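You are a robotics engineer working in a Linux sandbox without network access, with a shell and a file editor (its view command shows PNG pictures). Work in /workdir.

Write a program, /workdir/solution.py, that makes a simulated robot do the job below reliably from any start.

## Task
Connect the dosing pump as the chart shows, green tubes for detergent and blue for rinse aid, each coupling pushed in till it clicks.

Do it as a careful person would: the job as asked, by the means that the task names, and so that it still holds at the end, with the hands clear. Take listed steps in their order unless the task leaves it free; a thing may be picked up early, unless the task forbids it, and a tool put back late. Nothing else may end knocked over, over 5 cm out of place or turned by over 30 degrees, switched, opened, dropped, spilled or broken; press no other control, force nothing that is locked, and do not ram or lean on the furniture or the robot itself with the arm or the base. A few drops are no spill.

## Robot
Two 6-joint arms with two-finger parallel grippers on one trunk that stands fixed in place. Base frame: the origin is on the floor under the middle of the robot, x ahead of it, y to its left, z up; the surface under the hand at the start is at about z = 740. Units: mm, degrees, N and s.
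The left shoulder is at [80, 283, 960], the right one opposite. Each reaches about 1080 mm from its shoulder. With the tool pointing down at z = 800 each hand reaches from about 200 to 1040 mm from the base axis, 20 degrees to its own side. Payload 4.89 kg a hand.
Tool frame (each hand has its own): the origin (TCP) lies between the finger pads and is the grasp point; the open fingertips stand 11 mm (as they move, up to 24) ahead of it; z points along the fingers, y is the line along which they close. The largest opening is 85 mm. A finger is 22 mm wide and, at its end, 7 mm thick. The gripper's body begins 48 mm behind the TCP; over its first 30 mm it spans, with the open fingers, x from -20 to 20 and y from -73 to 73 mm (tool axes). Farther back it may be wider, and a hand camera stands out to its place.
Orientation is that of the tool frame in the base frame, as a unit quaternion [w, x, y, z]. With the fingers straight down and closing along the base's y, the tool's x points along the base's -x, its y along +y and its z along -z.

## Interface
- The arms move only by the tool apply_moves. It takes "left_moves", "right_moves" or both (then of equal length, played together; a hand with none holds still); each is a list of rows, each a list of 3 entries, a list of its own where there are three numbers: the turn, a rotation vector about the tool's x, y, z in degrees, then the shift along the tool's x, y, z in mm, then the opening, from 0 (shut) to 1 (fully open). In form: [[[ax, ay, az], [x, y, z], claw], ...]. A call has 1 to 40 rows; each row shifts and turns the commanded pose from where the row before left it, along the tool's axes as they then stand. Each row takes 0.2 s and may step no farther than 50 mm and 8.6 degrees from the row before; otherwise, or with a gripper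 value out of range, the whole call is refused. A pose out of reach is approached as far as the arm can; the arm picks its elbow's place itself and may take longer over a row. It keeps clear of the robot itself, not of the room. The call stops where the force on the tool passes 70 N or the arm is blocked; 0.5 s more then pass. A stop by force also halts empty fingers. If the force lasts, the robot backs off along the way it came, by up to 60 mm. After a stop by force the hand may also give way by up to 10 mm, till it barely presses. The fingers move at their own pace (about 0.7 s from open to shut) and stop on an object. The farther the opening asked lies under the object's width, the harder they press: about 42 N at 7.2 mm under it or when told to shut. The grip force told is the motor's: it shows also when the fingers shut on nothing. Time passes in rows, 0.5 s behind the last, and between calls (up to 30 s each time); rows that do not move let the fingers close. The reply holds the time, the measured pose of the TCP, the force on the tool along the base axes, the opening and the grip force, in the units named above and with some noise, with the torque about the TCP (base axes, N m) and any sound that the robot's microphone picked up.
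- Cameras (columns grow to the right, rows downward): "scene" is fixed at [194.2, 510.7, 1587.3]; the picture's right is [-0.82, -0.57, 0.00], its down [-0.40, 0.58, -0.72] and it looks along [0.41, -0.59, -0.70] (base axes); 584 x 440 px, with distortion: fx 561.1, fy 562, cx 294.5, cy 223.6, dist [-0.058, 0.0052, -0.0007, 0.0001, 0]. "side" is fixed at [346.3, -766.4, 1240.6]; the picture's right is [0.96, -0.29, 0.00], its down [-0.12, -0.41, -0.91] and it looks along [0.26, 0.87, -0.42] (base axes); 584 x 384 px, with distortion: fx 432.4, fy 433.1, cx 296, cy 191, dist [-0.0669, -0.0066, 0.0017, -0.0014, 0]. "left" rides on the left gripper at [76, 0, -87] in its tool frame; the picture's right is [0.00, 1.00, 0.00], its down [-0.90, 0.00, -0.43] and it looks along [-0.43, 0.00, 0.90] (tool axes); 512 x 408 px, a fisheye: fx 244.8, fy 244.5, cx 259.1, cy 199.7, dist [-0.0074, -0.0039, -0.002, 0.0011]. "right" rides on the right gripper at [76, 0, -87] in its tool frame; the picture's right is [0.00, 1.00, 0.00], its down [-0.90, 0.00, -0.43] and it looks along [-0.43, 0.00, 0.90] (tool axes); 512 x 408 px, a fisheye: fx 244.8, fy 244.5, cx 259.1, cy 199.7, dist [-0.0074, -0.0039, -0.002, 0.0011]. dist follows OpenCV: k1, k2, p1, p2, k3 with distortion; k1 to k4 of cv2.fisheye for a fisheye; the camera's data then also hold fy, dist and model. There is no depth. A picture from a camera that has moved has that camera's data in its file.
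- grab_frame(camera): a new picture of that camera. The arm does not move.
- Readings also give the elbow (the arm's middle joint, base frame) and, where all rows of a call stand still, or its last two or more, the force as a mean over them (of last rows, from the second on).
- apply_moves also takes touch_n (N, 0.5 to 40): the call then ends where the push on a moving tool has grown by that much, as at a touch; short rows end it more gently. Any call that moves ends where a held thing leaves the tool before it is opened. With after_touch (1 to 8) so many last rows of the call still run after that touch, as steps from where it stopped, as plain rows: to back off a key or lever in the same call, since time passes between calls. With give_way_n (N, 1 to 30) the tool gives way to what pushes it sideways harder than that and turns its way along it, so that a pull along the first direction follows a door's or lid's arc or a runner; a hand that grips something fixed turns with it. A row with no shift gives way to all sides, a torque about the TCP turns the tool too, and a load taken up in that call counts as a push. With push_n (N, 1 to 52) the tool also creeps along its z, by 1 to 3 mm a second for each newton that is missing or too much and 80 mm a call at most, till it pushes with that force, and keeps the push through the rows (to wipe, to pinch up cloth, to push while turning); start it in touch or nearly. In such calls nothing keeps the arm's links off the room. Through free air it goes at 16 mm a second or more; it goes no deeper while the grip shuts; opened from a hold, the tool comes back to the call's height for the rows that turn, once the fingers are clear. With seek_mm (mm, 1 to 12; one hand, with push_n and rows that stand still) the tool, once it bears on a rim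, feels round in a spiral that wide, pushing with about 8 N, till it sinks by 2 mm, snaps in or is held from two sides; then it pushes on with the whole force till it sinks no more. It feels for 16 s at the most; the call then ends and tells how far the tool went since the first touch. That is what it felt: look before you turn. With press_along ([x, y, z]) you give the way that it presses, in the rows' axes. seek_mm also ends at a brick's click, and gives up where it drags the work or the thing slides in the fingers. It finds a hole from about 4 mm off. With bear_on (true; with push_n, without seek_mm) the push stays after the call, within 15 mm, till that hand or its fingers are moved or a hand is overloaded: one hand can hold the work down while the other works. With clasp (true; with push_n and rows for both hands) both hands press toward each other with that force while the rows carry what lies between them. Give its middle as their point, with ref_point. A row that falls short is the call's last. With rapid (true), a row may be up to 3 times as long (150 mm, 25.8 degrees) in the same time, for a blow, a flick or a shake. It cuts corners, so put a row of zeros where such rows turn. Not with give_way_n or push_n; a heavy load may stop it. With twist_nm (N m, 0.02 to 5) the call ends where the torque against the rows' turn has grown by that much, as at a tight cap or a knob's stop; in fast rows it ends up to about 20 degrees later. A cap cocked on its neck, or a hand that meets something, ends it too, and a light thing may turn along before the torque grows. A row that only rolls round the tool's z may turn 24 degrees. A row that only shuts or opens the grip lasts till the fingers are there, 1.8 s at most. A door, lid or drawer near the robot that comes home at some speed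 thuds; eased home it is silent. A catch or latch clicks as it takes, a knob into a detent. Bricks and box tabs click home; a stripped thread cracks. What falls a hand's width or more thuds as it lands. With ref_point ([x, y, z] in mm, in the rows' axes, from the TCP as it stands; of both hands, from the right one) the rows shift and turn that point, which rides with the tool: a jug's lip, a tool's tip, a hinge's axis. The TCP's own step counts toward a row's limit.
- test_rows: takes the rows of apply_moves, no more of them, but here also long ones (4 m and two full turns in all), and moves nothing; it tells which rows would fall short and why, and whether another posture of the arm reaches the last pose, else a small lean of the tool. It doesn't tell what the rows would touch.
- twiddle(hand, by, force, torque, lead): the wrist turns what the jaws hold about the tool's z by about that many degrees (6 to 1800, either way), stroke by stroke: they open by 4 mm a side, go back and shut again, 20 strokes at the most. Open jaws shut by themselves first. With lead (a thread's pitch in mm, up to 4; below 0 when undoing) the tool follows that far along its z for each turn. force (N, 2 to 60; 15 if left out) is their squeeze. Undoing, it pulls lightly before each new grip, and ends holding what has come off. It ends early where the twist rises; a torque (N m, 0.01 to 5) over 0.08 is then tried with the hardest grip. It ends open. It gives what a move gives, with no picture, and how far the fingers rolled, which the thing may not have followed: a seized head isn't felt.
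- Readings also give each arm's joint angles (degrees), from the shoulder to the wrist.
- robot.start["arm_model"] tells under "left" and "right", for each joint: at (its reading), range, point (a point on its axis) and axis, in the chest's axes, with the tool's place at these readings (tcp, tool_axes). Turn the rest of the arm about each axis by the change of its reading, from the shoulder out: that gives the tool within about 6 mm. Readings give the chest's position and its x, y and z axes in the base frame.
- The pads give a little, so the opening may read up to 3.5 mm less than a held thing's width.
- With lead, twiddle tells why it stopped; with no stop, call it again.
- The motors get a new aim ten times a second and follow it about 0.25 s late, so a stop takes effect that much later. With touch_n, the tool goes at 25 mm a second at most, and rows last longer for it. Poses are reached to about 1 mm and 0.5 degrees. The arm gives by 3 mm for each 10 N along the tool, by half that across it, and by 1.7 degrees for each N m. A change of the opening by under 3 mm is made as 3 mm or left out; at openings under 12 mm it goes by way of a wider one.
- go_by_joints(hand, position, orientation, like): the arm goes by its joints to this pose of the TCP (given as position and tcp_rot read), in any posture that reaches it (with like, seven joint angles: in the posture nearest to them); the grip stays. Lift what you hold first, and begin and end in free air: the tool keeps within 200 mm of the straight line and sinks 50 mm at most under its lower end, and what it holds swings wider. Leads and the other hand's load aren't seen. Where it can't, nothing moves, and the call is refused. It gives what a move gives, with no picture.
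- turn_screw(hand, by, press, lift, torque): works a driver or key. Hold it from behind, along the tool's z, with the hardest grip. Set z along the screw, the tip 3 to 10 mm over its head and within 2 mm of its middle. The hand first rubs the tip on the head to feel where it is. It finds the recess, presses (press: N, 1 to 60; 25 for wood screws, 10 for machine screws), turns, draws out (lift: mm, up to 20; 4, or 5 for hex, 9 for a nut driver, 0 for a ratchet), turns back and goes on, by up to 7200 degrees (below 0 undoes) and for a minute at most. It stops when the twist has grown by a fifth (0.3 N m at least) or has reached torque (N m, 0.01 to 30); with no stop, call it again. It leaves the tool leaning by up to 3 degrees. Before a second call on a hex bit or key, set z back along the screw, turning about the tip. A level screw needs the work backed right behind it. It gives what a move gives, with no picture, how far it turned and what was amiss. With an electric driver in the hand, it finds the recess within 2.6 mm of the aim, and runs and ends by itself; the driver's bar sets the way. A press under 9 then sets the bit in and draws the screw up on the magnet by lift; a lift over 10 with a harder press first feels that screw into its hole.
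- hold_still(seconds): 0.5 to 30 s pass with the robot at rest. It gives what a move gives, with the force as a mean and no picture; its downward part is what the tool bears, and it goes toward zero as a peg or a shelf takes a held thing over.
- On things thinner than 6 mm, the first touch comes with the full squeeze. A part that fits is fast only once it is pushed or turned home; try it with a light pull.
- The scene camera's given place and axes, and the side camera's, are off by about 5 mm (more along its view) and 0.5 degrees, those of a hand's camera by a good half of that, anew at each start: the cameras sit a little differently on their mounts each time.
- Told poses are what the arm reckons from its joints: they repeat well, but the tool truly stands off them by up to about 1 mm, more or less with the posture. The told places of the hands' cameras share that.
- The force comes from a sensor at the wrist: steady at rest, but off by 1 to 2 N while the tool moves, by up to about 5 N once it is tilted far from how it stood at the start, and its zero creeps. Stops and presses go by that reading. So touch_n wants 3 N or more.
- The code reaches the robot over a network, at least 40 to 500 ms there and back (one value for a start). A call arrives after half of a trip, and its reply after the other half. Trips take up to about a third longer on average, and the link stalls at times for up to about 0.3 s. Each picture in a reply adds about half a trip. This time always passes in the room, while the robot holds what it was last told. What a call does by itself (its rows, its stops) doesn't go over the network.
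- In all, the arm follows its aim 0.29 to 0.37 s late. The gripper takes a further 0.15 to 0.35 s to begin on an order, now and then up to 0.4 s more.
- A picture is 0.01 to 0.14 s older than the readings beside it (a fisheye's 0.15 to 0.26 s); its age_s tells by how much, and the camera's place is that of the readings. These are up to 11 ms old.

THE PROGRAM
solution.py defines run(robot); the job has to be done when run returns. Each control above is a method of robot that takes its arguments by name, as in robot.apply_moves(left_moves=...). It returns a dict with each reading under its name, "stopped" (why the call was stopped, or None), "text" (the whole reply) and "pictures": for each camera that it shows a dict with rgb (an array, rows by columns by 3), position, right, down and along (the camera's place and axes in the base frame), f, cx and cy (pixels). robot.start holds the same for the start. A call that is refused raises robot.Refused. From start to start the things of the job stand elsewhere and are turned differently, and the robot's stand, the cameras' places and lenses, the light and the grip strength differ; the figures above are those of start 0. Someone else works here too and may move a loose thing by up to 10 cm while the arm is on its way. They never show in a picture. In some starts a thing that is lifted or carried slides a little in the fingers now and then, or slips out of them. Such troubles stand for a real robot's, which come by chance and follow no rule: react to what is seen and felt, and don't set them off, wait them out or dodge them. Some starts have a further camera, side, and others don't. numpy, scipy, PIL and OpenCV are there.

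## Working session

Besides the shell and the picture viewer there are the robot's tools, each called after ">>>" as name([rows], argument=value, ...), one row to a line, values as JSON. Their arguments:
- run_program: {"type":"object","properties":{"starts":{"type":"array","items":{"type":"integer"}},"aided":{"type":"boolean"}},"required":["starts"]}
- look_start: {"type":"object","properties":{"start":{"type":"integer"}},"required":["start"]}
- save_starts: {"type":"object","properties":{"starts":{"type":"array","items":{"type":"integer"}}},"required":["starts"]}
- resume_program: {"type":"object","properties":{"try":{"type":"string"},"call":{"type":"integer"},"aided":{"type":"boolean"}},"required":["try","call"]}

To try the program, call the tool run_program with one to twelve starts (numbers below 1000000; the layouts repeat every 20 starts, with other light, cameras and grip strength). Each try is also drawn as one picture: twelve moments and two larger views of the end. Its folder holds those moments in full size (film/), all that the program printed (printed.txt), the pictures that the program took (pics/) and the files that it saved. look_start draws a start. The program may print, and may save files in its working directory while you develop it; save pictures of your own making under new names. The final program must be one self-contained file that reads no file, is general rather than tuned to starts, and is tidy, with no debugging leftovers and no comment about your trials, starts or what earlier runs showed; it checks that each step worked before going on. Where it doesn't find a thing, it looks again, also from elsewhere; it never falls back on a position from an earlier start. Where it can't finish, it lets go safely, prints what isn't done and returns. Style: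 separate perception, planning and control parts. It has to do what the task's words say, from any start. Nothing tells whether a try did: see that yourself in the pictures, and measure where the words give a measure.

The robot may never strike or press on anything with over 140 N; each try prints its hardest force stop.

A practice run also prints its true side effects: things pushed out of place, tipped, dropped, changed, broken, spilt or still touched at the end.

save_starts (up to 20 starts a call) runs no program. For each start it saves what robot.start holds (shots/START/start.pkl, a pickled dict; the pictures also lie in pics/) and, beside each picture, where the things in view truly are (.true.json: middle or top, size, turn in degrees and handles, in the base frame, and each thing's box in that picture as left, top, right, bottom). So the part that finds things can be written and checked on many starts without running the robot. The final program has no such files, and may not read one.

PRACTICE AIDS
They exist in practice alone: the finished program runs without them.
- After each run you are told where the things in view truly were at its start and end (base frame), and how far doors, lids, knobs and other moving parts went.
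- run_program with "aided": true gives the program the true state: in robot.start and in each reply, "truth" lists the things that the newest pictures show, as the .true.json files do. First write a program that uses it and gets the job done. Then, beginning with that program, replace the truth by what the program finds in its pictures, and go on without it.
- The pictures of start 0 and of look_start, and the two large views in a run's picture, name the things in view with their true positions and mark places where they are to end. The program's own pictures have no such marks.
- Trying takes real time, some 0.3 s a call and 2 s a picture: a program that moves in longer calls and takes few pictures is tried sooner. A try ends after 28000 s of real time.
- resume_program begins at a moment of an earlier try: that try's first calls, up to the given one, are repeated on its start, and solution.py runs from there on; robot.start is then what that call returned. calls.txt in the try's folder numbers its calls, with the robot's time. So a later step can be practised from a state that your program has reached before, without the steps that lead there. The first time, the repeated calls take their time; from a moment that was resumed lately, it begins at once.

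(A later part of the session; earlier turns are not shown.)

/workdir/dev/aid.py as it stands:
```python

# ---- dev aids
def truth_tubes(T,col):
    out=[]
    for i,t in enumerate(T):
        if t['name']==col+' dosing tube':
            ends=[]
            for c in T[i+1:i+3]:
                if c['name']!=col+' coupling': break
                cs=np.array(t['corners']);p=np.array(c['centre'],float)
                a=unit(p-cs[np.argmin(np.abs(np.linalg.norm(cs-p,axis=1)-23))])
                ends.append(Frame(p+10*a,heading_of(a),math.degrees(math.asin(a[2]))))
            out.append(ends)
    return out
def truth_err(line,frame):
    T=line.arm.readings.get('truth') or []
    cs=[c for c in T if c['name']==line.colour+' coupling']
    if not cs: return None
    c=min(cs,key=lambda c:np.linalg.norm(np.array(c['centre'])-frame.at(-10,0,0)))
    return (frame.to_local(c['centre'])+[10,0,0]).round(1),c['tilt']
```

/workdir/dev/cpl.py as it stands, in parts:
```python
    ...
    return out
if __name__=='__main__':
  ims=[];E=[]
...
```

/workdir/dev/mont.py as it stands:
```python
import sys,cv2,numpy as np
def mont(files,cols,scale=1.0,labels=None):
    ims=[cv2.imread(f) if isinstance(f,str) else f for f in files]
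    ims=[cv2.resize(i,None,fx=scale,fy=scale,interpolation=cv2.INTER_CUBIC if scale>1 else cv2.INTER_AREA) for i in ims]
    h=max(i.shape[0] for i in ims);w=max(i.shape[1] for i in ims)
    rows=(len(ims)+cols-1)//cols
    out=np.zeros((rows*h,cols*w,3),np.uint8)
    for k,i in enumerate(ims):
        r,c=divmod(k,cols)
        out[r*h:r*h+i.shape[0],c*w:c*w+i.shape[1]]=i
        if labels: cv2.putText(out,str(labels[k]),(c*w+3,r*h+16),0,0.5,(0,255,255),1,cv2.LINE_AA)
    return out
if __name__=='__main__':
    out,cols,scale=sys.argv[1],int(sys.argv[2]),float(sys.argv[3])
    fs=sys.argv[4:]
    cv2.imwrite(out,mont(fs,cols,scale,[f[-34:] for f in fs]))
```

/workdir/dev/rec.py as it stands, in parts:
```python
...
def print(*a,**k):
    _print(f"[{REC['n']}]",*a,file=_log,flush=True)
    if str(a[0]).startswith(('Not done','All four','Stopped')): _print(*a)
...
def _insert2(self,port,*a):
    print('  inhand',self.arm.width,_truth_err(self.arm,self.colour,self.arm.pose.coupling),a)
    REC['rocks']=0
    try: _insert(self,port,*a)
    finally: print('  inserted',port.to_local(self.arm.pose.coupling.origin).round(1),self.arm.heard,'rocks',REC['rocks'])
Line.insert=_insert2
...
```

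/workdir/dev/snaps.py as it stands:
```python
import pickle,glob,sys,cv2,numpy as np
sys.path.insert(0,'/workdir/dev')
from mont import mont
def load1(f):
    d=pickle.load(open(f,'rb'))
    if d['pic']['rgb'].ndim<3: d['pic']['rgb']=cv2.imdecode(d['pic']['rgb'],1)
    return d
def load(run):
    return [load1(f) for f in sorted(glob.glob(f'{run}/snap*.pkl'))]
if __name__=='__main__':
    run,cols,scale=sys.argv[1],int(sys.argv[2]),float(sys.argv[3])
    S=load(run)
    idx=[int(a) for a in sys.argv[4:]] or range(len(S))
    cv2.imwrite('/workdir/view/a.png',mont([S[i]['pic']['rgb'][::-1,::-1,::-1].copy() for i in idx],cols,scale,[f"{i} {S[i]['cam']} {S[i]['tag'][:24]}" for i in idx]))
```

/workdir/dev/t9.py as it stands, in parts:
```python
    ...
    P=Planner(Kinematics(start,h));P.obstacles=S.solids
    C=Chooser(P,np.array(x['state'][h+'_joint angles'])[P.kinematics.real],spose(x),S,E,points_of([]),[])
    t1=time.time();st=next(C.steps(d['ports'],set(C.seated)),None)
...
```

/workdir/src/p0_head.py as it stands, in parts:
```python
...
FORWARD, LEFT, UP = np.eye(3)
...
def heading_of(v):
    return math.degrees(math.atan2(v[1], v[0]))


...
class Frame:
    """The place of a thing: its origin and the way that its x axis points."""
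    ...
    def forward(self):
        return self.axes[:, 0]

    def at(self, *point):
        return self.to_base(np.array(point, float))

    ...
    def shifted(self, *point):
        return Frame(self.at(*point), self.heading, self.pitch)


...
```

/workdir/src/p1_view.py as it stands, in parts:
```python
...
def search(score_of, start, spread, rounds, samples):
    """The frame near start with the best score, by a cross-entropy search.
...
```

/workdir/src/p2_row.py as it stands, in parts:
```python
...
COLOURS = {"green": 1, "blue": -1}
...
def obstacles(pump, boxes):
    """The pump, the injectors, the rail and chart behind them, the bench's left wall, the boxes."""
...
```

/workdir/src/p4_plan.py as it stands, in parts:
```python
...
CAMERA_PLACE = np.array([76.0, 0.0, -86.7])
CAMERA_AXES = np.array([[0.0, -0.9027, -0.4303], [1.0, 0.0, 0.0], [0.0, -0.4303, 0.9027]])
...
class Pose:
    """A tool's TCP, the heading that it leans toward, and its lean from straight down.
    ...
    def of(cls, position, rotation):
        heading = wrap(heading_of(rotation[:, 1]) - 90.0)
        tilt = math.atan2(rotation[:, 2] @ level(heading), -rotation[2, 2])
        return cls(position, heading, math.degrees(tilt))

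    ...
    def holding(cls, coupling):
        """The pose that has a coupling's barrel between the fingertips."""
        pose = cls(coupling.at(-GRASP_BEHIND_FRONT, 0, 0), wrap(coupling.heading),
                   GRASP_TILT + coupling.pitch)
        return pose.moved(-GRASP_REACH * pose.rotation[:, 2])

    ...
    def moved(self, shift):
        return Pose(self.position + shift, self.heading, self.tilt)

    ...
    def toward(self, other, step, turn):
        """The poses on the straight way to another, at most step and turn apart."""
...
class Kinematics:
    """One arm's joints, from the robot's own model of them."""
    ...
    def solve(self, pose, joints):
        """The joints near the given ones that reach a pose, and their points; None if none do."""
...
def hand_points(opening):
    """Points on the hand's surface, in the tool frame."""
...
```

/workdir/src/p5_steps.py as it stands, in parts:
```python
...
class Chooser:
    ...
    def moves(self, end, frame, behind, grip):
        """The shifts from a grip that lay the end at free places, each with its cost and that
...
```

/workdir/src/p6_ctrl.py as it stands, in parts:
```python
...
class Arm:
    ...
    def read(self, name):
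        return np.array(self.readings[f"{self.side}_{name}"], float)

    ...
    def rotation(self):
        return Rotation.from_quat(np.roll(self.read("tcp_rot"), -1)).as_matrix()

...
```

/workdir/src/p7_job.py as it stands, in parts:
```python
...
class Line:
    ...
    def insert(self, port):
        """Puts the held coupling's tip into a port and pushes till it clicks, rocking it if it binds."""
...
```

>>> run_program(starts=[22,25,26], aided=true)

```text
start 22: the program ran to its end; ended at 421 s after 183 calls; force stops 0; side effects: blue tube b is still touched; picture: runs/013_start22/film.png
truly, at the start (base frame, mm): green dosing tube middle [469.0, 120.0, 744.0]; green coupling middle [489.0, -8.0, 748.0], turned -146.0 degrees; green coupling middle [537.0, 10.0, 748.0], turned -109.0 degrees; green dosing tube middle [627.0, 220.0, 744.0]; green coupling middle [595.0, 94.0, 748.0], turned -169.0 degrees; green coupling middle [647.0, 92.0, 748.0], turned -131.0 degrees; blue dosing tube middle [472.0, -212.0, 744.0]; blue coupling middle [437.0, -87.0, 748.0], turned -156.0 degrees; blue coupling middle [489.0, -83.0, 748.0], turned -142.0 degrees; blue dosing tube middle [627.0, -330.0, 744.0]; blue coupling middle [580.0, -217.0, 748.0], turned -123.0 degrees; blue coupling middle [629.0, -198.0, 748.0], turned -137.0 degrees; detergent box middle [724.0, 310.0, 825.0], turned -62.0 degrees; rinse aid box middle [716.0, -349.0, 825.0], turned -67.0 degrees
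truly, at the end (base frame, mm): green dosing tube middle [469.0, 120.0, 744.0]; green coupling middle [490.0, -8.0, 748.0], turned -67.0 degrees; green coupling middle [537.0, 10.0, 748.0], turned -121.0 degrees; green dosing tube middle [627.0, 220.0, 744.0]; green coupling middle [595.0, 94.0, 748.0], turned -169.0 degrees; green coupling middle [647.0, 92.0, 748.0], turned -131.0 degrees; blue dosing tube middle [482.0, -80.0, 756.0]; blue coupling middle [493.0, 80.0, 749.0], turned 115.0 degrees; blue coupling middle [639.0, -103.0, 780.0], turned 28.0 degrees; blue dosing tube middle [627.0, -330.0, 744.0]; blue coupling middle [580.0, -217.0, 748.0], turned -123.0 degrees; blue coupling middle [629.0, -198.0, 748.0], turned -137.0 degrees; rinse aid box middle [716.0, -349.0, 825.0], turned -67.0 degrees; tube chart middle [975.0, -13.0, 873.0], turned -90.0 degrees; detergent box middle [724.0, 310.0, 825.0], turned -62.0 degrees

start 25: the program ran to its end; ended at 482 s after 205 calls; force stops 1, the hardest at 70 N; side effects: blue tube b is still touched; picture: runs/013_start25/film.png
truly, at the start (base frame, mm): green dosing tube middle [600.0, 302.0, 744.0]; green coupling middle [555.0, 181.0, 748.0], turned -176.0 degrees; green coupling middle [606.0, 173.0, 748.0], turned -138.0 degrees; green dosing tube middle [717.0, 255.0, 744.0]; green coupling middle [661.0, 146.0, 748.0], turned 174.0 degrees; green coupling middle [707.0, 122.0, 748.0], turned -93.0 degrees; blue dosing tube middle [519.0, -105.0, 744.0]; blue coupling middle [571.0, 14.0, 748.0], turned 141.0 degrees; blue coupling middle [614.0, -17.0, 748.0], turned 151.0 degrees; blue dosing tube middle [628.0, -267.0, 744.0]; blue coupling middle [646.0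, -139.0, 748.0], turned 180.0 degrees; blue coupling middle [695.0, -157.0, 748.0], turned -166.0 degrees; detergent box middle [811.0, 366.0, 825.0], turned -90.0 degrees; rinse aid box middle [813.0, -328.0, 825.0], turned -104.0 degrees
truly, at the end (base frame, mm): green dosing tube middle [600.0, 302.0, 744.0]; green coupling middle [555.0, 181.0, 748.0], turned -176.0 degrees; green coupling middle [606.0, 173.0, 748.0], turned -117.0 degrees; green dosing tube middle [717.0, 255.0, 744.0]; green coupling middle [661.0, 146.0, 748.0], turned 164.0 degrees; green coupling middle [707.0, 122.0, 748.0], turned -93.0 degrees; blue dosing tube middle [523.0, -106.0, 744.0]; blue coupling middle [594.0, -1.0, 748.0], turned 143.0 degrees; blue coupling middle [614.0, -17.0, 748.0], turned 154.0 degrees; blue dosing tube middle [588.0, -24.0, 755.0]; blue coupling middle [636.0, 125.0, 748.0], turned 152.0 degrees; blue coupling middle [736.0, -55.0, 782.0], turned 2.0 degrees; rinse aid box middle [813.0, -328.0, 825.0], turned -104.0 degrees; tube chart middle [1068.0, -24.0, 873.0], turned -94.0 degrees; detergent box middle [811.0, 366.0, 825.0], turned -90.0 degrees

start 26: the program ran to its end; ended at 481 s after 190 calls; force stops 0; side effects: blue tube b is still touched; picture: runs/013_start26/film.png
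truly, at the start (base frame, mm): green dosing tube middle [636.0, 102.0, 744.0]; green coupling middle [619.0, 4.0, 748.0], turned 153.0 degrees; green coupling middle [662.0, -25.0, 748.0], turned -59.0 degrees; green dosing tube middle [627.0, 261.0, 744.0]; green coupling middle [655.0, 134.0, 748.0], turned -155.0 degrees; green coupling middle [703.0, 156.0, 748.0], turned -91.0 degrees; blue dosing tube middle [498.0, -303.0, 744.0]; blue coupling middle [475.0, -176.0, 748.0], turned -162.0 degrees; blue coupling middle [527.0, -177.0, 748.0], turned -148.0 degrees; blue dosing tube middle [584.0, -225.0, 744.0]; blue coupling middle [521.0, -111.0, 748.0], turned -143.0 degrees; blue coupling middle [571.0, -96.0, 748.0], turned -129.0 degrees; rinse aid box middle [756.0, -415.0, 825.0], turned -104.0 degrees; detergent box middle [791.0, 271.0, 825.0], turned -88.0 degrees
truly, at the end (base frame, mm): green dosing tube middle [636.0, 102.0, 744.0]; green coupling middle [619.0, 4.0, 748.0], turned 147.0 degrees; green coupling middle [662.0, -25.0, 748.0], turned -59.0 degrees; green dosing tube middle [627.0, 261.0, 744.0]; green coupling middle [655.0, 134.0, 748.0], turned -155.0 degrees; green coupling middle [703.0, 156.0, 748.0], turned -91.0 degrees; blue dosing tube middle [493.0, -301.0, 744.0]; blue coupling middle [450.0, -176.0, 748.0], turned -173.0 degrees; blue coupling middle [517.0, -173.0, 748.0], turned -145.0 degrees; blue dosing tube middle [544.0, -142.0, 754.0]; blue coupling middle [597.0, -7.0, 748.0], turned 146.0 degrees; blue coupling middle [690.0, -153.0, 781.0], turned 163.0 degrees; rinse aid box middle [756.0, -415.0, 825.0], turned -104.0 degrees; tube chart middle [992.0, -176.0, 873.0], turned -82.0 degrees; detergent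 box middle [791.0, 271.0, 825.0], turned -88.0 degrees
```

```bash
cd /workdir; for s in 22 25 26; do echo == $s; sed 's/^\[[0-9]*\] *//' runs/013_start$s/log.txt | awk '/CASE/{printf "\n"} /CASE|inhand|SEEK|inserted|stopped/{printf "%s | ", substr($0,1,70)}' | sed 's/inhand//;s/inserted//;s/ ()//;s/heard: //;s/  */ /g'; echo; done
```

```text
== 22

CASE 0 0 | 15.6 err [-1.5 0.1 -0.4] tilt 91 | [ 2.6 -0.3 0.6] snap rocks 1 | 
CASE 0 1 | 15.6 err [-0.7 -0. -1. ] tilt 90 | [2.6 0.3 0.6] snap rocks 1 | 
CASE 0 -1 | 15.6 err [-0.8 0.4 -1.2] tilt 92 | SEEK | [ 2.6 0. -0.2] snap rocks 1 | 
CASE 0 2 | 15.6 err [-1. 0.1 -0.9] tilt 93 | [ 2.6 -0.2 0.1] snap rocks 3 | 
CASE 0 -2 | 15.6 err [-1.6 0.4 -0.9] tilt 90 | SEEK | [ 3. -0.1 1.3] snap rocks 1 | 
CASE -3 0 | 15.6 err [-1.2 0.2 -1.2] tilt 90 | SEEK | [2.9 0.1 1.5] snap rocks 3 | 
CASE 3 0 | 15.6 err [-1.3 0.1 -0.7] tilt 91 | [ 3.6 -0.2 0.5] snap rocks 5 | 
CASE -5 0.8 | 15.6 err [-2.1 0.6 -1.1] tilt 87 | SEEK | [3.7 0.2 2.8] snap rocks 4 | 
CASE 5 -0.8 | 15.6 err [-1.7 0.2 -1. ] tilt 87 | [ 4.7 -0.3 0.7] snap rocks 5 | 
CASE 0 0 | 15.6 err [-3.3 -0.5 -0.6] tilt 86 | [ 4.9 -0.5 1.1] snap rocks 3 | 
CASE -8 1.5 | 15.6 err [-3.7 -0.2 -1. ] tilt 87 | [-50.7 0. 1.2] rocks 3 | 
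CASE 8 -1.5 | 15.6 err [-2.7 0. -0.5] tilt 87 | [ 5.4 -0.1 -0.7] snap rocks 6 | 
CASE 0 0 | 15.6 err [-4.4 0.3 -0. ] tilt 84 | [ 5.4 -0.1 1.4] snap rocks 3 | 
== 25

CASE 0 0 | 15.6 err [-0.1 -0.1 -1.1] tilt 93 | [ 1.7 -0.1 1. ] snap rocks 5 | 
CASE 0 1 | 15.6 err [-0.7 0.2 -1.3] tilt 89 | [ 1.9 -0.2 1.3] snap rocks 1 | 
CASE 0 -1 | 15.6 err [-1.1 0.4 -0.5] tilt 90 | SEEK | [ 1.9 -0.1 1.3] snap rocks 1 | 
CASE 0 2 | 15.6 err [-0.8 0.3 -1.3] tilt 90 | [ 1.7 -0.2 1.2] snap rocks 1 | 
CASE 0 -2 | 15.6 err [-0.9 0.3 -1.3] tilt 90 | SEEK | [ 2. -0.2 1.3] snap rocks 1 | 
CASE -3 0 | 15.6 err [-0.5 -0. -1.2] tilt 89 | SEEK | [ 1.8 -0.2 2.1] snap rocks 3 | 
CASE 3 0 | 15.6 err [-0.7 -0. -0.7] tilt 90 | [ 2.5 -0. 1.4] snap rocks 5 | 
CASE -5 0.8 | 15.6 err [-1.2 -0.7 -1.1] tilt 85 | SEEK | [ 4. -0.2 0.5] snap rocks 8 | 
CASE 5 -0.8 | 15.6 err [-2.5 -0.5 -0.7] tilt 93 | [ 4.5 -0.3 -0.4] snap rocks 6 | 
CASE 0 0 | 15.6 err [-3. -0.5 -0.7] tilt 93 | [ 4.4 -0.5 -0. ] snap rocks 2 | 
CASE -8 1.5 | 15.6 err [-3.7 0.1 -0.7] tilt 95 | [ 4.7 -0.3 2.1] snap rocks 3 | 
CASE 8 -1.5 | 15.6 err [-2.6 -0.2 -0.8] tilt 95 | [-36.5 -0.4 -1.8] rocks 11 | 
CASE 0 0 | 15.6 err [-6.6 0.6 0.2] tilt 82 | [-36.4 -0.3 2.3] rocks 11 | 
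== 26

CASE 0 0 | 15.6 err [ 0.6 0.6 -0.6] tilt 90 | SEEK | [1.3 0.3 0.5] snap rocks 1 | 
CASE 0 1 | 15.6 err [ 0.4 0.1 -0.1] tilt 90 | [1.1 0.2 0.4] snap rocks 1 | 
CASE 0 -1 | 15.6 err [ 0.7 0.5 -0.3] tilt 91 | SEEK | [1.2 0.3 0.1] snap rocks 1 | 
CASE 0 2 | 15.6 err [ 0.4 0.4 -0.7] tilt 91 | [1.4 0.2 0.4] snap rocks 1 | 
CASE 0 -2 | 15.6 err [ 1.2 0.2 -0.8] tilt 90 | SEEK | [1.2 0.2 0.4] snap rocks 1 | 
CASE -3 0 | 15.6 err [ 1.1 -0.3 -1. ] tilt 90 | SEEK | [1.2 0. 1.3] snap rocks 2 | 
CASE 3 0 | 15.6 err [ 1. 0.5 -0.7] tilt 90 | [1.7 0.5 0.2] snap rocks 5 | 
CASE -5 0.8 | 15.6 err [ 0.2 0.1 -1.5] tilt 86 | SEEK | [1.5 0.2 2.9] snap rocks 4 | 
CASE 5 -0.8 | 15.6 err [-0.2 0.5 -0.9] tilt 87 | [ 1.7 0.3 -0.5] snap rocks 1 | 
CASE 0 0 | 15.6 err [-0.1 0.4 -0.6] tilt 87 | SEEK | [1.9 0.2 0.8] snap rocks 3 | 
CASE -8 1.5 | 15.6 err [-0.3 0.6 -1.4] tilt 87 | SEEK | [3. 0.4 0.7] snap rocks 8 | 
CASE 8 -1.5 | 15.6 err [-0.7 0. 0.4] tilt 95 | SEEK | [-42.8 0.3 -5.7] rocks 11 | 
CASE 0 0 | 15.6 err [-2.6 -0.3 1.3] tilt 89 | [ 4.8 -0. -1.2] snap rocks 1 | 
```

```bash
cd /workdir && cat > dev/insd2.py <<'EOF'
import sys,re,numpy as np
d=sys.argv[1]
T=open(f'runs/{d}/moves.txt').read().split('CASE')
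for n in sys.argv[2:]:
    B=T[int(n)].splitlines();print('CASE',B[0]);F0=None
    for l in B[1:]:
        if 'err' in l[:12]: continue
        g=lambda k:np.array([float(x) for x in re.search(k+r'=\[(.*?)\]',l).group(1).split()])
        F,M,p=g('F'),g('T'),g('p');h=np.radians(float(re.search(r' h=(\S+)',l).group(1)));tilt=float(re.search(r'tilt=(\S+)',l).group(1))
        if F0 is None: F0,M0=F,M
        fw=np.array([np.cos(h),np.sin(h),0]);lf=np.array([-fw[1],fw[0],0]);up=np.array([0,0,1.])
        r=(fw*31.6-up*18.1)/1000
        m=(M-M0)-np.cross(r,F-F0)
        o=re.search(r'\{(.*?)\}',l).group(1).replace("'","")
        print(f"  {o:26} x={p@fw:.1f} z={p[2]:.1f} tilt={tilt} F={np.round([(F-F0)@fw,(F-F0)@lf,(F-F0)[2]],1)} pitchM={-m@lf:.2f} yawM={m[2]:.2f}",'STOP' if 'stopped' in l else '','SNAP' if 'snap' in l else '')
        if 'snap' in l or 'n=9 {}' in l: break
EOF
python3 dev/insd2.py 013_start25 1 2 6 7 8 12; grep -n '70' runs/013_start25/calls.txt | head -3; grep 'passe\|over' runs/013_start25/moves.txt | cut -c1-330 | head -3
```

```text
CASE  0 0
  touch_n: 6.0               x=743.4 z=798.7 tilt=28.4 F=[0. 0. 0.] pitchM=0.00 yawM=0.00  
  touch_n: 10.0              x=758.7 z=798.6 tilt=27.4 F=[ 0.5  0.3 -1.1] pitchM=0.04 yawM=-0.04 STOP 
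  push_n: 25                 x=760.4 z=798.3 tilt=28.1 F=[-25.1  -4.3   3.8] pitchM=-0.07 yawM=-0.08  
  push_n: 25                 x=760.7 z=798.2 tilt=28.2 F=[-25.6  -4.8   3.5] pitchM=-0.02 yawM=-0.08  
  push_n: 27                 x=759.4 z=797.2 tilt=30.6 F=[-25.8  -5.1   5.9] pitchM=-0.35 yawM=-0.07  
  push_n: 27                 x=759.7 z=796.2 tilt=33.7 F=[-28.3  -5.7   7.8] pitchM=-0.41 yawM=0.00  
  push_n: 27                 x=764.2 z=798.4 tilt=29.8 F=[-25.1  -3.7   5.5] pitchM=-0.12 yawM=-0.09  SNAP
CASE  0 1
  touch_n: 6.0               x=743.4 z=799.3 tilt=28.2 F=[0. 0. 0.] pitchM=0.00 yawM=0.00  
                             x=743.1 z=800.5 tilt=28.2 F=[ 0.1  0.3 -0.2] pitchM=0.00 yawM=-0.03  
  touch_n: 10.0              x=759.5 z=800.0 tilt=27.2 F=[-6.5 -1.6  0.8] pitchM=-0.05 yawM=-0.03  
  push_n: 25                 x=765.3 z=799.2 tilt=28.5 F=[-26.6  -5.    3. ] pitchM=0.02 yawM=-0.07  SNAP
CASE  -3 0
  touch_n: 6.0               x=743.4 z=799.5 tilt=25.2 F=[0. 0. 0.] pitchM=0.00 yawM=0.00  
                             x=744.6 z=799.5 tilt=24.7 F=[-0.2  0.2  0. ] pitchM=0.01 yawM=-0.02  
  touch_n: 10.0              x=753.0 z=799.0 tilt=24.5 F=[-0.2 -0.2 -0.6] pitchM=0.06 yawM=0.02 STOP 
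  push_n: 11.0, seek_mm: 6   x=759.9 z=802.0 tilt=23.9 F=[-1.5  0.4  0.3] pitchM=0.08 yawM=-0.00 STOP 
  push_n: 25                 x=761.0 z=801.3 tilt=25.0 F=[-25.4  -2.7   3.3] pitchM=0.06 yawM=-0.06  
  push_n: 25                 x=762.1 z=801.1 tilt=25.2 F=[-23.3  -3.3   2.8] pitchM=0.04 yawM=-0.02  
  push_n: 27                 x=765.8 z=799.6 tilt=27.7 F=[-28.   -4.7   2.5] pitchM=0.21 yawM=-0.08  SNAP
CASE  3 0
  touch_n: 6.0               x=742.3 z=799.2 tilt=30.7 F=[0. 0. 0.] pitchM=0.00 yawM=0.00  
                             x=742.3 z=797.5 tilt=31.4 F=[-0.3  0.   0.6] pitchM=-0.03 yawM=0.02  
  touch_n: 10.0              x=758.6 z=797.8 tilt=30.6 F=[-7.8 -0.8 -0.8] pitchM=0.06 yawM=0.04  
  push_n: 25                 x=759.3 z=797.6 tilt=31.4 F=[-24.6  -2.3   3.4] pitchM=-0.02 yawM=-0.01  
  push_n: 25                 x=760.5 z=797.8 tilt=31.0 F=[-24.5  -2.1   3.6] pitchM=-0.03 yawM=0.01  
  push_n: 27                 x=760.2 z=796.7 tilt=33.2 F=[-29.5  -4.7   4.2] pitchM=-0.23 yawM=0.02  
  push_n: 27                 x=759.2 z=795.6 tilt=37.4 F=[-29.2  -5.5   5.5] pitchM=-0.35 yawM=-0.02  
  push_n: 27                 x=764.6 z=798.3 tilt=32.6 F=[-25.9  -2.5   5.3] pitchM=0.08 yawM=-0.06  SNAP
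CASE  -5 0.8
  touch_n: 6.0               x=745.1 z=800.5 tilt=23.2 F=[0. 0. 0.] pitchM=0.00 yawM=0.00  
  touch_n: 10.0              x=754.0 z=800.6 tilt=23.0 F=[-0.5 -0.1 -0.1] pitchM=0.01 yawM=0.00 STOP 
  push_n: 11.0, seek_mm: 6   x=759.2 z=805.1 tilt=21.6 F=[-1.1 -1.  -0.9] pitchM=0.04 yawM=0.01 STOP 
  push_n: 25                 x=760.2 z=803.8 tilt=22.8 F=[-24.   -2.8   3.1] pitchM=-0.13 yawM=-0.02  
  push_n: 25                 x=759.6 z=803.7 tilt=23.4 F=[-22.2  -3.5   3. ] pitchM=-0.02 yawM=-0.01  
  push_n: 27                 x=760.1 z=802.4 tilt=25.7 F=[-25.4  -5.5   3.3] pitchM=-0.15 yawM=0.02  
  push_n: 27                 x=761.2 z=800.3 tilt=28.8 F=[-24.2  -2.    0.4] pitchM=-0.08 yawM=-0.05  
  push_n: 27                 x=763.3 z=801.7 tilt=24.2 F=[-25.9  -4.6  -0.9] pitchM=0.16 yawM=-0.00  
  push_n: 27                 x=765.0 z=802.0 tilt=19.9 F=[-25.2  -3.7  -4.4] pitchM=0.29 yawM=-0.10  
  push_n: 27                 x=767.1 z=802.5 tilt=16.6 F=[-25.2  -4.1  -6.1] pitchM=0.29 yawM=0.02  
  push_n: 32                 x=769.4 z=799.9 tilt=21.4 F=[-33.2  -5.6  -3.9] pitchM=0.04 yawM=-0.09  SNAP
CASE  8 -1.5
  touch_n: 6.0               x=741.1 z=795.8 tilt=36.1 F=[0. 0. 0.] pitchM=0.00 yawM=0.00  
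  touch_n: 10.0              x=752.8 z=794.9 tilt=35.6 F=[-0.1 -0.4  0. ] pitchM=0.00 yawM=0.04 STOP 
  push_n: 25                 x=756.6 z=792.1 tilt=35.9 F=[-23.4  -2.5  -3.8] pitchM=0.11 yawM=0.03  
  push_n: 25                 x=756.9 z=792.2 tilt=35.9 F=[-23.6  -2.7  -4. ] pitchM=0.14 yawM=0.05  
  push_n: 27                 x=756.7 z=790.3 tilt=39.2 F=[-26.8  -3.7  -1.8] pitchM=0.05 yawM=-0.01  
  push_n: 27                 x=756.0 z=788.8 tilt=41.9 F=[-22.9  -2.6  -4.2] pitchM=-0.06 yawM=0.02  
  push_n: 27                 x=756.8 z=791.2 tilt=37.3 F=[-26.5  -2.3  -3.4] pitchM=0.14 yawM=-0.04  
  push_n: 27                 x=758.6 z=793.9 tilt=32.9 F=[-23.9  -1.9  -3.8] pitchM=0.14 yawM=0.00  
  push_n: 27                 x=760.5 z=795.9 tilt=29.5 F=[-27.3  -3.1  -2.9] pitchM=0.04 yawM=-0.00  
  push_n: 32                 x=759.8 z=794.2 tilt=34.8 F=[-32.4  -3.2   0.1] pitchM=-0.17 yawM=-0.01  
  push_n: 32                 x=759.7 z=793.0 tilt=40.0 F=[-32.6  -4.1   3. ] pitchM=-0.21 yawM=-0.06  
  push_n: 32                 x=759.5 z=791.4 tilt=45.8 F=[-31.1  -4.5   5.7] pitchM=-0.28 yawM=0.01  
  push_n: 32                 x=766.8 z=796.2 tilt=36.4 F=[-30.2  -4.9   3.7] pitchM=0.32 yawM=-0.21  
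                             x=766.3 z=795.9 tilt=37.0 F=[-1.7 -0.2  1.7] pitchM=0.08 yawM=-0.08  
                             x=723.9 z=794.3 tilt=37.0 F=[ 0.7 -0.  -0.6] pitchM=0.02 yawM=0.01  
70:70 161.9 s apply_moves
73:73 170.6 s apply_moves
170:170 393.3 s apply_moves
[25] t=454.8 right n=10 {'push_n': 27} p=[767.4 -54.  797.7] h=0.3 tilt=34.1 F=[-0.7  0.5  2.6] T=[-0.05  0.14 -0.05] w=15.6 stop=stopped in row 6 (right hand): the force on the tool passed its limit at 70 N (the readings are from after the stop); the commanded pose is now the measured one []
```

```bash
cd /workdir && cat dev/lay.py | head -30; ls shots | tr '\n' ' '; ls shots/0 shots/0/pics; python3 -c "
import json,glob
d=json.load(open(glob.glob('shots/0/pics/*scene.true.json')[0]))
print([t for t in (d if isinstance(d,list) else d['things']) if 'box' in t['name']])"; sed -n 1,25p dev/lib.py
```

```text
import sys;sys.path.insert(0,'dev')
from lib import *
ims=[]
for s in range(20):
    things=[]
    for c in ('scene','side','left','right'):
        f=f'shots/{s}/pics/000_{c}.true.json'
        if os.path.exists(f):
            T=json.load(open(f));things+=T['things']
    im=np.full((250,600,3),200,np.uint8)
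    px=lambda p:(int(300-p[1]*.55),int((850-p[0])*.5))
    for t in things:
        col=(0,130,0) if 'green' in t['name'] or 'deter' in t['name'] else (200,0,0)
        if 'tube' in t['name']:
            if 'corners' not in t: print(s,t);continue
            cv2.polylines(im,[np.array([px(c) for c in t['corners']])],True,col,1)
        elif 'coupling' in t['name']: cv2.circle(im,px(t['centre']),4,col,-1)
        elif 'box' in t['name']:
            r=cv2.boxPoints(((t['centre'][0],t['centre'][1]),(110,110),t['yaw']))
            cv2.polylines(im,[np.array([px(c) for c in r])],True,col,2)
    ims.append(im)
cv2.imwrite('view/a.png',mont(ims,3,.8,list(range(20))))
0 1 10 11 12 13 14 15 16 17 18 19 2 3 4 5 6 7 8 9 shots/0:
pics
start.pkl

shots/0/pics:
000_left.json
000_left.png
000_left.true.json
000_right.json
000_right.png
000_right.true.json
000_scene.json
000_scene.png
000_scene.true.json
000_side.json
000_side.png
000_side.true.json
[{'name': 'detergent box', 'centre': [706.0, 389.0, 825.0], 'size': [110.0, 109.0, 170.0], 'yaw': -74.0, 'tilt': 0, 'foot_top_z': [740.0, 910.0]}, {'name': 'rinse aid box', 'centre': [711.0, -305.0, 825.0], 'size': [110.0, 109.0, 170.0], 'yaw': -86.0, 'tilt': 0, 'foot_top_z': [740.0, 910.0], 'box': [273, 113, 344, 216]}]
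import sys,glob,pickle,json,time
sys.path.insert(0,'/workdir/dev')
from mont import mont
from snaps import load
for _f in sorted(glob.glob('/workdir/src/p*.py')): exec(compile(open(_f).read(),_f,'exec'))
def quat_R(q): return Rotation.from_quat([q[1],q[2],q[3],q[0]]).as_matrix()
def camR(pic):
    u,_,vt=np.linalg.svd(np.column_stack([pic['right'],pic['down'],pic['along']]).astype(float));return u@vt
MR=np.array([[0,-.9027,-.4303],[1,0,0],[0,-.4303,.9027]]);MP=np.array([76.,0,-86.7])
def calib(S,h):
    P=[x['pic'] for x in S if x['cam']==h and x['state'][h+'_gripper_width']>84]
    pic=dict(P[0],rgb=np.max([p['rgb'] for p in P],0))
    return camera_offset(pic,MP,MR)
def mkview(x,off):
    h=x['cam'];R=camR(x['pic']);Rt=R@MR.T
    return View(x['pic'],np.array(x['state'][h+'_position'])+Rt@(MP+off),R)
def warp(v,o,ex,ey,w,h):
    j,i=np.meshgrid(np.arange(w),np.arange(h))
    uv=v.project(np.asarray(o,float)+j[...,None]*np.asarray(ex,float)+i[...,None]*np.asarray(ey,float)).astype(np.float32)
    return cv2.remap(np.asarray(v.picture['rgb']),uv[...,0],uv[...,1],cv2.INTER_CUBIC)[...,::-1].copy()
def draw(v,outl,frame,im=None,k=2,col=(0,0,255)):
    if im is None: im=cv2.resize(np.asarray(v.picture['rgb'])[...,::-1],None,fx=k,fy=k,interpolation=cv2.INTER_CUBIC)
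    for o in outl:
        for p in (v.project(frame.to_base(o.points))+.5)*k-.5: cv2.circle(im,tuple((p*16).round().astype(int).tolist()),10,col,-1,cv2.LINE_AA,4)
    return im
```

View /workdir/start0/pics/000_scene.png

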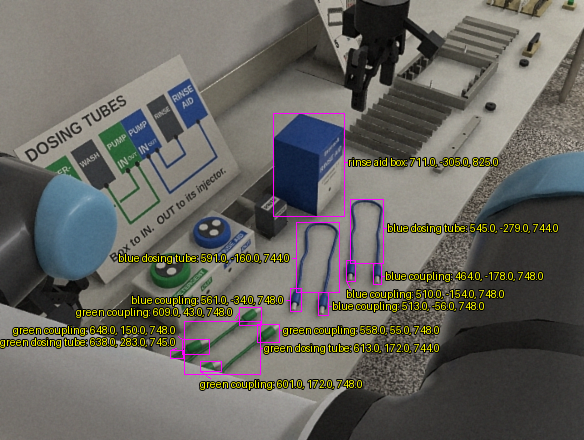

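```bash
cd /workdir && cat > dev/t10.py <<'EOF'
import sys;sys.path.insert(0,'dev')
from lib import *
import os
def layout(s):
    things=[]
    for c in ('scene','side','left','right'):
        f=f'shots/{s}/pics/000_{c}.true.json'
        if os.path.exists(f): things+=json.load(open(f))['things']
    B={}
    for t in things:
        if 'box' in t['name']:
            B['green' if 'deter' in t['name'] else 'blue']=Frame(np.array([*t['centre'][:2],780.]),(t['yaw']+45)%90-45).shifted(-55,0,0)
    return B
class Cloud:
    def __init__(s,p,r): s.t,s.r=cKDTree(p),r
    def distance(s,p): return s.t.query(p)[0]-s.r
if __name__=='__main__':
  for s in range(20):
    B=layout(s)
    if len(B)<2: print(s,'missing');continue
    st=pickle.load(open(f'shots/{s}/start.pkl','rb'))
    pump=Frame((B['green'].origin+B['blue'].origin)/2,heading_of(B['green'].origin-B['blue'].origin)-90).shifted(30,0,0)
    out=[]
    for col,side in COLOURS.items():
        me,ot=('left','right') if side>0 else ('right','left')
        K={h:Kinematics(st,h) for h in (me,ot)}
        def go(h,goal):
            k=K[h];j=np.array(st[h+'_joint angles'])[k.real];t,R,_,_=k.forward(j)
            for p in Pose.of(t,R).toward(goal,60,15):
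                r=k.solve(p,j)
                if r is None: return None
                j=r[0]
            return r
        box=B[col];H=[];Lk=[]
        for x,pi in ((-42,0),(0,7),(0,-7)):
            p=Pose.holding(replace(box.shifted(x,0,0),pitch=pi));r=go(me,p)
            if r is None: continue
            H.append(hand_points(16)@p.rotation.T+p.position);Lk.append(np.linspace(r[1][2:5],r[1][3:6],12).reshape(-1,3))
        if not H: out.append('work?');continue
        clouds=[Cloud(np.vstack(H),0),Cloud(np.vstack(Lk),60)]
        best=[]
        for x,y in ((55,0),(55,25),(80,25),(30,25),(80,0)):
          for tilt in (0,15,30,45,60):
            for hd in (30,45,60,75,90):
                p=Pose(box.at(x,-side*y,130),side*hd,tilt);p=p.moved(-24*p.rotation[:,2]+8*UP)
                r=go(ot,p)
                if r is None: continue
                hp=hand_points(0)@p.rotation.T+p.position;lk=np.linspace(r[1][2:5],r[1][3:6],12).reshape(-1,3)
                d=min(min(c.distance(hp).min(),c.distance(lk).min()-60) for c in clouds)
                e=min(b.distance(hp).min() for b in obstacles(pump,B.values()))
                if e>-2: best.append((round(d),x,y,tilt,hd))
        best.sort(reverse=True)
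        out.append(f"{col[0]} {box.origin[:2].round()} n={len(best)} {best[:1]}")
    print(s,*out)
EOF
python3 dev/t10.py
```

```text
0 g [653. 374.] n=58 [(44, 80, 25, 60, 90)] b [ 656. -309.] n=84 [(71, 80, 25, 60, 90)]
1 g [734. 242.] n=81 [(72, 80, 25, 60, 90)] b [ 707. -375.] n=36 [(33, 55, 25, 60, 90)]
2 g [675. 284.] n=77 [(29, 80, 25, 45, 90)] b [ 665. -370.] n=73 [(77, 80, 25, 60, 90)]
3 g [637. 277.] n=97 [(55, 80, 25, 60, 90)] b [ 675. -405.] n=40 [(39, 55, 25, 60, 90)]
4 g [584. 380.] n=80 [(61, 80, 25, 60, 90)] b [ 563. -271.] n=115 [(51, 80, 25, 60, 90)]
5 g [756. 366.] n=23 [(29, 55, 25, 60, 75)] b [ 760. -315.] n=39 [(30, 55, 25, 60, 90)]
6 g [736. 269.] n=71 [(63, 80, 25, 60, 90)] b [ 704. -402.] n=22 [(18, 30, 25, 60, 90)]
7 g [647. 327.] n=78 [(58, 80, 25, 60, 90)] b [ 649. -310.] n=88 [(71, 80, 25, 60, 90)]
8 g [569. 410.] n=75 [(65, 80, 25, 60, 90)] b [ 554. -241.] n=125 [(47, 80, 25, 60, 90)]
9 g [575. 245.] n=125 [(74, 80, 25, 60, 90)] b [ 584. -385.] n=78 [(60, 80, 25, 60, 90)]
10 g [679. 273.] n=90 [(65, 80, 25, 60, 90)] b [ 713. -377.] n=39 [(47, 55, 25, 60, 90)]
11 g [586. 404.] n=76 [(75, 80, 25, 60, 90)] b [ 602. -267.] n=110 [(73, 80, 25, 60, 90)]
12 g [627. 357.] n=75 [(48, 80, 25, 60, 90)] b [ 591. -276.] n=105 [(59, 80, 25, 60, 90)]
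13 g [718. 304.] n=68 [(69, 80, 25, 60, 90)] b [ 698. -328.] n=60 [(48, 80, 25, 60, 90)]
14 g [637. 291.] n=96 [(65, 80, 25, 60, 90)] b [ 626. -357.] n=87 [(77, 80, 25, 60, 90)]
15 g [679. 283.] n=84 [(64, 80, 25, 60, 90)] b [ 694. -346.] n=55 [(52, 80, 25, 60, 90)]
16 g [625. 269.] n=110 [(76, 80, 25, 60, 90)] b [ 614. -388.] n=68 [(58, 80, 25, 60, 90)]
17 g [731. 406.] n=12 [(7, 30, 25, 60, 75)] b [ 748. -252.] n=66 [(44, 80, 25, 60, 90)]
18 g [613. 229.] n=105 [(28, 80, 25, 45, 90)] b [ 591. -412.] n=68 [(60, 80, 25, 60, 90)]
19 g [781. 282.] n=44 [(41, 55, 25, 60, 90)] b [ 742. -401.] n=9 [(7, 30, 25, 60, 75)]
```

```bash
cd /workdir && grep -vE 'hole|SEEK|picked|inhand' runs/012_start28/log.txt | sed "s/, '')/)/g;s/stopped: stopped in/stopped in/;s/: the force on.*//" | cut -c1-150 | sed -n 1,64p
```

```text
[13] survey blue t 57.9 box [ -30. -325.] -14 [(-128, -50, -29, 82), (-181, -44, -30, 85), (-85, -119, -27, 87), (-33, -123, -29, 88)]
[13] STEP Plug box
[19]   inserted [-17.5  -3.6  -1.6] 
[19] blue: the coupling did not click
[22] survey blue t 193.6 box [ -12. -335.] -11 [(-118, -132, -28, 44), (-95, -395, -24, -33), (-85, -119, -27, 87), (-33, -123, -27, 87)]
[22] STEP Plug box
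[27] blue: the box was not found
[30] survey blue t 296.4 box [ -10. -337.] -9 [(-84, -118, -29, 86), (-32, -122, -28, 87), (-136, -155, -26, 14), (-145, -309, -26, -24)]
[30] STEP Plug box
[35] blue: the box was not found
[38] survey blue t 399.7 box [ -12. -334.] -10 [(-85, -119, -27, 86), (-33, -122, -28, 86), (-117, -155, -27, -9), (-145, -255, -26, -30)]
[38] STEP Plug box
[44]   inserted [-38.5  -0.3   4.5] 
[44] blue: the coupling did not click
[47] survey blue t 538.7 box [   6. -350.] -4 [(-125, -145, -26, 37), (-122, -396, -24, -34), (-86, -118, -27, 88), (-33, -123, -26, 85)]
[47] STEP Plug box
[52] blue: the box was not found
[55] survey blue t 642.7 box [   7. -353.] -3 [(-85, -119, -27, 87), (-33, -123, -28, 87), (-129, -177, -26, 4), (-145, -310, -27, -27)]
[55] STEP Plug IN
[58]   inserted [-51.6   5.9   0.3] 
[58] blue: the coupling did not click
[61] survey blue t 753.4 box [   7. -354.] -2 [(-92, -43, -28, 14), (-131, -225, -25, -31), (-128, -178, -26, 4), (-145, -310, -25, -26)]
[61] STEP Plug box
[67]   inserted [-22.7   0.4   0.3] 
[67] blue: the right arm was stopped in row 1 (right hand)
[70] survey blue t 862.9 box [   6. -351.] -3 [(-155, -179, -27, 47), (-89, -349, -24, -2), (-126, -215, -26, -7), (-146, -309, -25, -25)]
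[70] STEP Plug box
[76]   inserted [-23.7   0.3  -0.6] 
[76] blue: the right arm was stopped in row 1 (right hand)
[79] survey blue t 976.0 box [   7. -351.] -3 [(-156, -179, -27, 48), (-90, -423, -25, -27), (-127, -224, -27, -12), (-146, -310, -26, -25)]
[79] STEP Plug box
[85]   inserted [-23.2   0.   -0.4] 
[85] blue: the right arm was stopped in row 1 (right hand)
[88] survey blue t 1091.3 box [   5. -350.] -3 [(-161, -188, -25, 51), (-87, -347, -25, 5), (-127, -232, -26, -13), (-147, -307, -25, -22)]
[88] STEP Plug IN
[91]   inserted [-53.6   4.8  -2.3] 
[91] blue: the coupling did not click
[94] survey blue t 1202.2 box [   6. -351.] -3 [(-88, -38, -29, 19), (-123, -240, -27, -34), (-99, -328, -24, -18), (-341, -223, -20, 166, 'lost')]
[94] STEP Plug IN
[97]   inserted [-50.7   0.6   5.8] 
[97] blue: the coupling did not click
[100] survey blue t 1316.2 box [   6. -351.] -3 [(-90, -122, -26, 19), (-78, -257, -24, -7), (-101, -327, -23, -18), (-87, -116, -21, 26, 'lost')]
[100] STEP Plug box
[105] blue: the right arm finds no clear way
[108] survey blue t 1413.5 box [   6. -351.] -3 [(-105, -326, -25, -9), (-122, -361, -24, -41), (-131, -225, -26, 18), (-146, -394, -25, -28)]
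[108] STEP Plug box
[114]   inserted [-24.1  -0.2  -0.5] 
[114] blue: the right arm was stopped in row 1 (right hand)
[117] survey blue t 1530.5 box [   6. -351.] -3 [(-92, -199, -26, -29), (-66, -119, -26, -15), (-105, -325, -23, -5), (-120, -360, -23, -40)]
[117] STEP Plug box
[122] blue: the right arm finds no clear way
[125] survey blue t 1629.3 box [   6. -352.] -2 [(-106, -324, -24, -4), (-120, -360, -23, -39), (-120, -168, -26, -2), (-149, -279, -25, -27)]
[125] STEP Plug box
[131]   inserted [-46.   -1.2   4.4] 
[131] blue: the coupling did not click
[134] survey blue t 1761.3 box [   9. -357.] 0 [(-72, -149, -27, -6), (-96, -253, -27, -27), (-105, -325, -26, -6), (-120, -360, -24, -39)]
[134] STEP Plug box
[139] blue: the box was not found
[142] survey blue t 1861.2 box [   8. -356.] 1 [(-164, -201, -27, 41), (-121, -421, -24, -21), (-107, -325, -24, -6), (-121, -360, -24, -40)]
[142] STEP Plug box
[147] blue: the box was not found
[150] survey blue t 1966.9 box [   9. -356.] 0 [(-74, -155, -27, -1), (-94, -282, -25, -27), (-105, -326, -27, -8), (-120, -360, -24, -38)]
[150] STEP Plug box
[156]   inserted [-52.3   0.6   4.7] 
```

```bash
cd /workdir && grep -E 'hole|picked|inhand' runs/012_start28/log.txt | head -12 | cut -c1-100; grep -n 'def camera_offset' -B32 -A42 src/p1_view.py; python3 - <<'EOF'
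import sys;sys.path.insert(0,'dev')
from lib import *
for s in range(20,32):
    out=[]
    for f in sorted(glob.glob(f'runs/012_start{s}/snap*.pkl')):
        d=pickle.load(open(f,'rb'))
        if 'measure_ports' in d['tag']:
            h=d['cam'];tool=d['rotation']@CAMERA_AXES.T
            o=(h[0],(tool.T@(d['position']-d['state'][h+'_position'])-CAMERA_PLACE).round(1).tolist())
            if o not in out: out.append(o)
    print(s,out)
EOF
```

```text
[15]   picked 15.7 31.2 30.4 err [-1.4  1.9 -5.7] tilt 90
[17]   hole None
[19]   hole 0.7
[19]   inhand 15.7 err [-0.7 -0.3 -5.5] tilt 88 (np.True_,)
[24]   picked 15.7 32.3 27.5 err [-0.7  2.7 -6.1] tilt 90
[26]   hole None
[32]   picked 15.7 31.8 28.7 err [-0.3  2.3 -5.9] tilt 90
[34]   hole None
[40]   picked 15.7 31.6 29.3 err [-0.6  2.7 -5.8] tilt 90
[42]   hole None
[44]   hole -0.4
[44]   inhand 15.7 err [-1.1 -0.3 -5.9] tilt 89 (np.False_,)
124-        score = score_of(start.to_base(moves[:, :3]), rotations, frame, turn)
125-        score = score - 0.002 * abs(score.max()) * np.sum(tries ** 2, 1)
126-        best = tries[np.argsort(-score)[:samples // 8]]
127-        cover = 0.15 * cover + 0.85 * (best - mean).T @ (best - mean) / len(best) + 1e-9 * np.eye(5)
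128-        mean = best.mean(0)
129-        move = mean * spread
130-        frame = Frame(start.to_base(move[:3]), start.heading + move[3], start.pitch + move[4])
131-    return frame
132-
133-
134-def fit(views, outlines_of, start, spread, reach=5.0, rounds=14, samples=200):
135-    """Moves a frame till the thing's outlines lie on the pictures' edges."""
136-    def score_of(origins, rotations, frame, turn):
137-        width = max(1.6, reach * 0.78 ** turn)
138-        return sum(outline.weight
139-                   * edge_contrasts(view, outline, frame, origins, rotations, width).sum(1)
140-                   for view in views for outline in outlines_of(view, frame))
141-
142-    return search(score_of, start, spread, rounds, samples)
143-
144-
145-def finger_outlines(view=None, frame=None):
146-    """The edges of the open fingertips that stand against the background, in the tool frame."""
147-    outlines = []
148-    for side in (1, -1):
149-        y = 42.6 * side
150-        outlines += [segment("shade", (9, y, 9), (-7, y, 9), (0, -side, 1), 12),
151-                     segment("shade", (-11, y, 5), (-11, y, -22), (-1, -side, 0), 16),
152-                     segment("shade", (11, y + side, 9), (11, y + 6 * side, 9), (1, 0, 1), 12)]
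153-    return outlines
154-
155-
156:def camera_offset(picture, position, rotation):
157-    """How far a hand camera truly sits from its told place (tool frame), by the open fingers."""
158-    view = View(picture, position, rotation)
159-    frame = fit([view], finger_outlines, Frame(np.zeros(3)), (3, 3, 3, 0, 0), reach=9, rounds=18)
160-    return -frame.origin, contrast(view, finger_outlines(), frame).min()
161-
162-
163-@dataclass
164-class Patch:
165-    """A level region of a thing, in its own frame, where a channel is high (or low)."""
166-    channel: str
167-    height: float
168-    covers: object
169-    weight: float
170-
171-
172-class Plan:
173-    """A rectangle of the room seen from above, as a grid in some frame."""
174-
175-    def __init__(self, frame, x_range, y_range, step):
176-        self.frame, self.step = frame, step
177-        self.corner = np.array([x_range[0], y_range[0]], float)
178-        self.grid = np.stack(np.meshgrid(np.arange(*x_range, step), np.arange(*y_range, step),
179-                                         indexing="ij"), -1)
180-
181-    def place(self, cells, z):
182-        flat = self.corner + self.step * np.asarray(cells, float)
183-        points = self.frame.to_base(np.concatenate([flat, 0 * flat[..., :1]], -1))
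184-        points[..., 2] = z
185-        return points
186-
187-    def cell(self, points):
188-        return (self.frame.to_local(points)[..., :2] - self.corner) / self.step
189-
190-    def map(self, view, channel, z):
191-        points = self.place((self.grid - self.corner) / self.step, z)
192-        return view.sample(channel, view.project(points)).astype(np.float32)
193-
194-    def match(self, views, patches, z, headings, size):
195-        """How well a thing's patches fit at each heading and cell, with its origin at height z."""
196-        maps = {key: np.mean([self.map(view, key[0], z + key[1]) for view in views], 0)
197-                for key in {(patch.channel, patch.height) for patch in patches}}
198-        ticks = self.step * np.arange(-(size // self.step), size // self.step + 1)
20 [('r', [-1.1, -1.4, 0.1]), ('l', [5.2, 1.5, -1.9])]
21 [('r', [3.9, -2.0, -7.5]), ('l', [-2.0, 0.8, 2.7])]
22 [('r', [-2.1, 0.0, 6.3]), ('l', [2.4, 1.4, 3.5])]
23 [('r', [1.9, -3.0, -5.5]), ('l', [-2.2, 1.5, -2.2])]
24 [('r', [-2.3, 3.8, 0.5]), ('l', [1.0, 1.8, -0.8])]
25 [('r', [-0.3, 1.6, 1.5]), ('l', [2.5, -1.4, -6.3])]
26 [('r', [-0.0, 1.9, 0.6]), ('l', [-1.2, 2.8, -4.3])]
27 [('r', [-1.9, 5.0, -1.7]), ('l', [0.0, -0.0, -0.0])]
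28 [('r', [0.0, -0.0, -0.0]), ('l', [2.3, 2.3, -2.9])]
29 [('r', [1.3, 1.5, -3.6]), ('l', [2.5, 0.2, -0.5])]
30 [('r', [-0.4, 2.1, -1.1]), ('l', [0.0, 0.0, -0.0])]
31 [('r', [1.6, 2.2, 0.5]), ('l', [2.9, -0.4, -1.4])]
```

```bash
cd /workdir && python3 dev/snaps.py runs/012_start28 3 0.8 2 3 4 5 6 7 8 9 10
```

```text
(no output)
```

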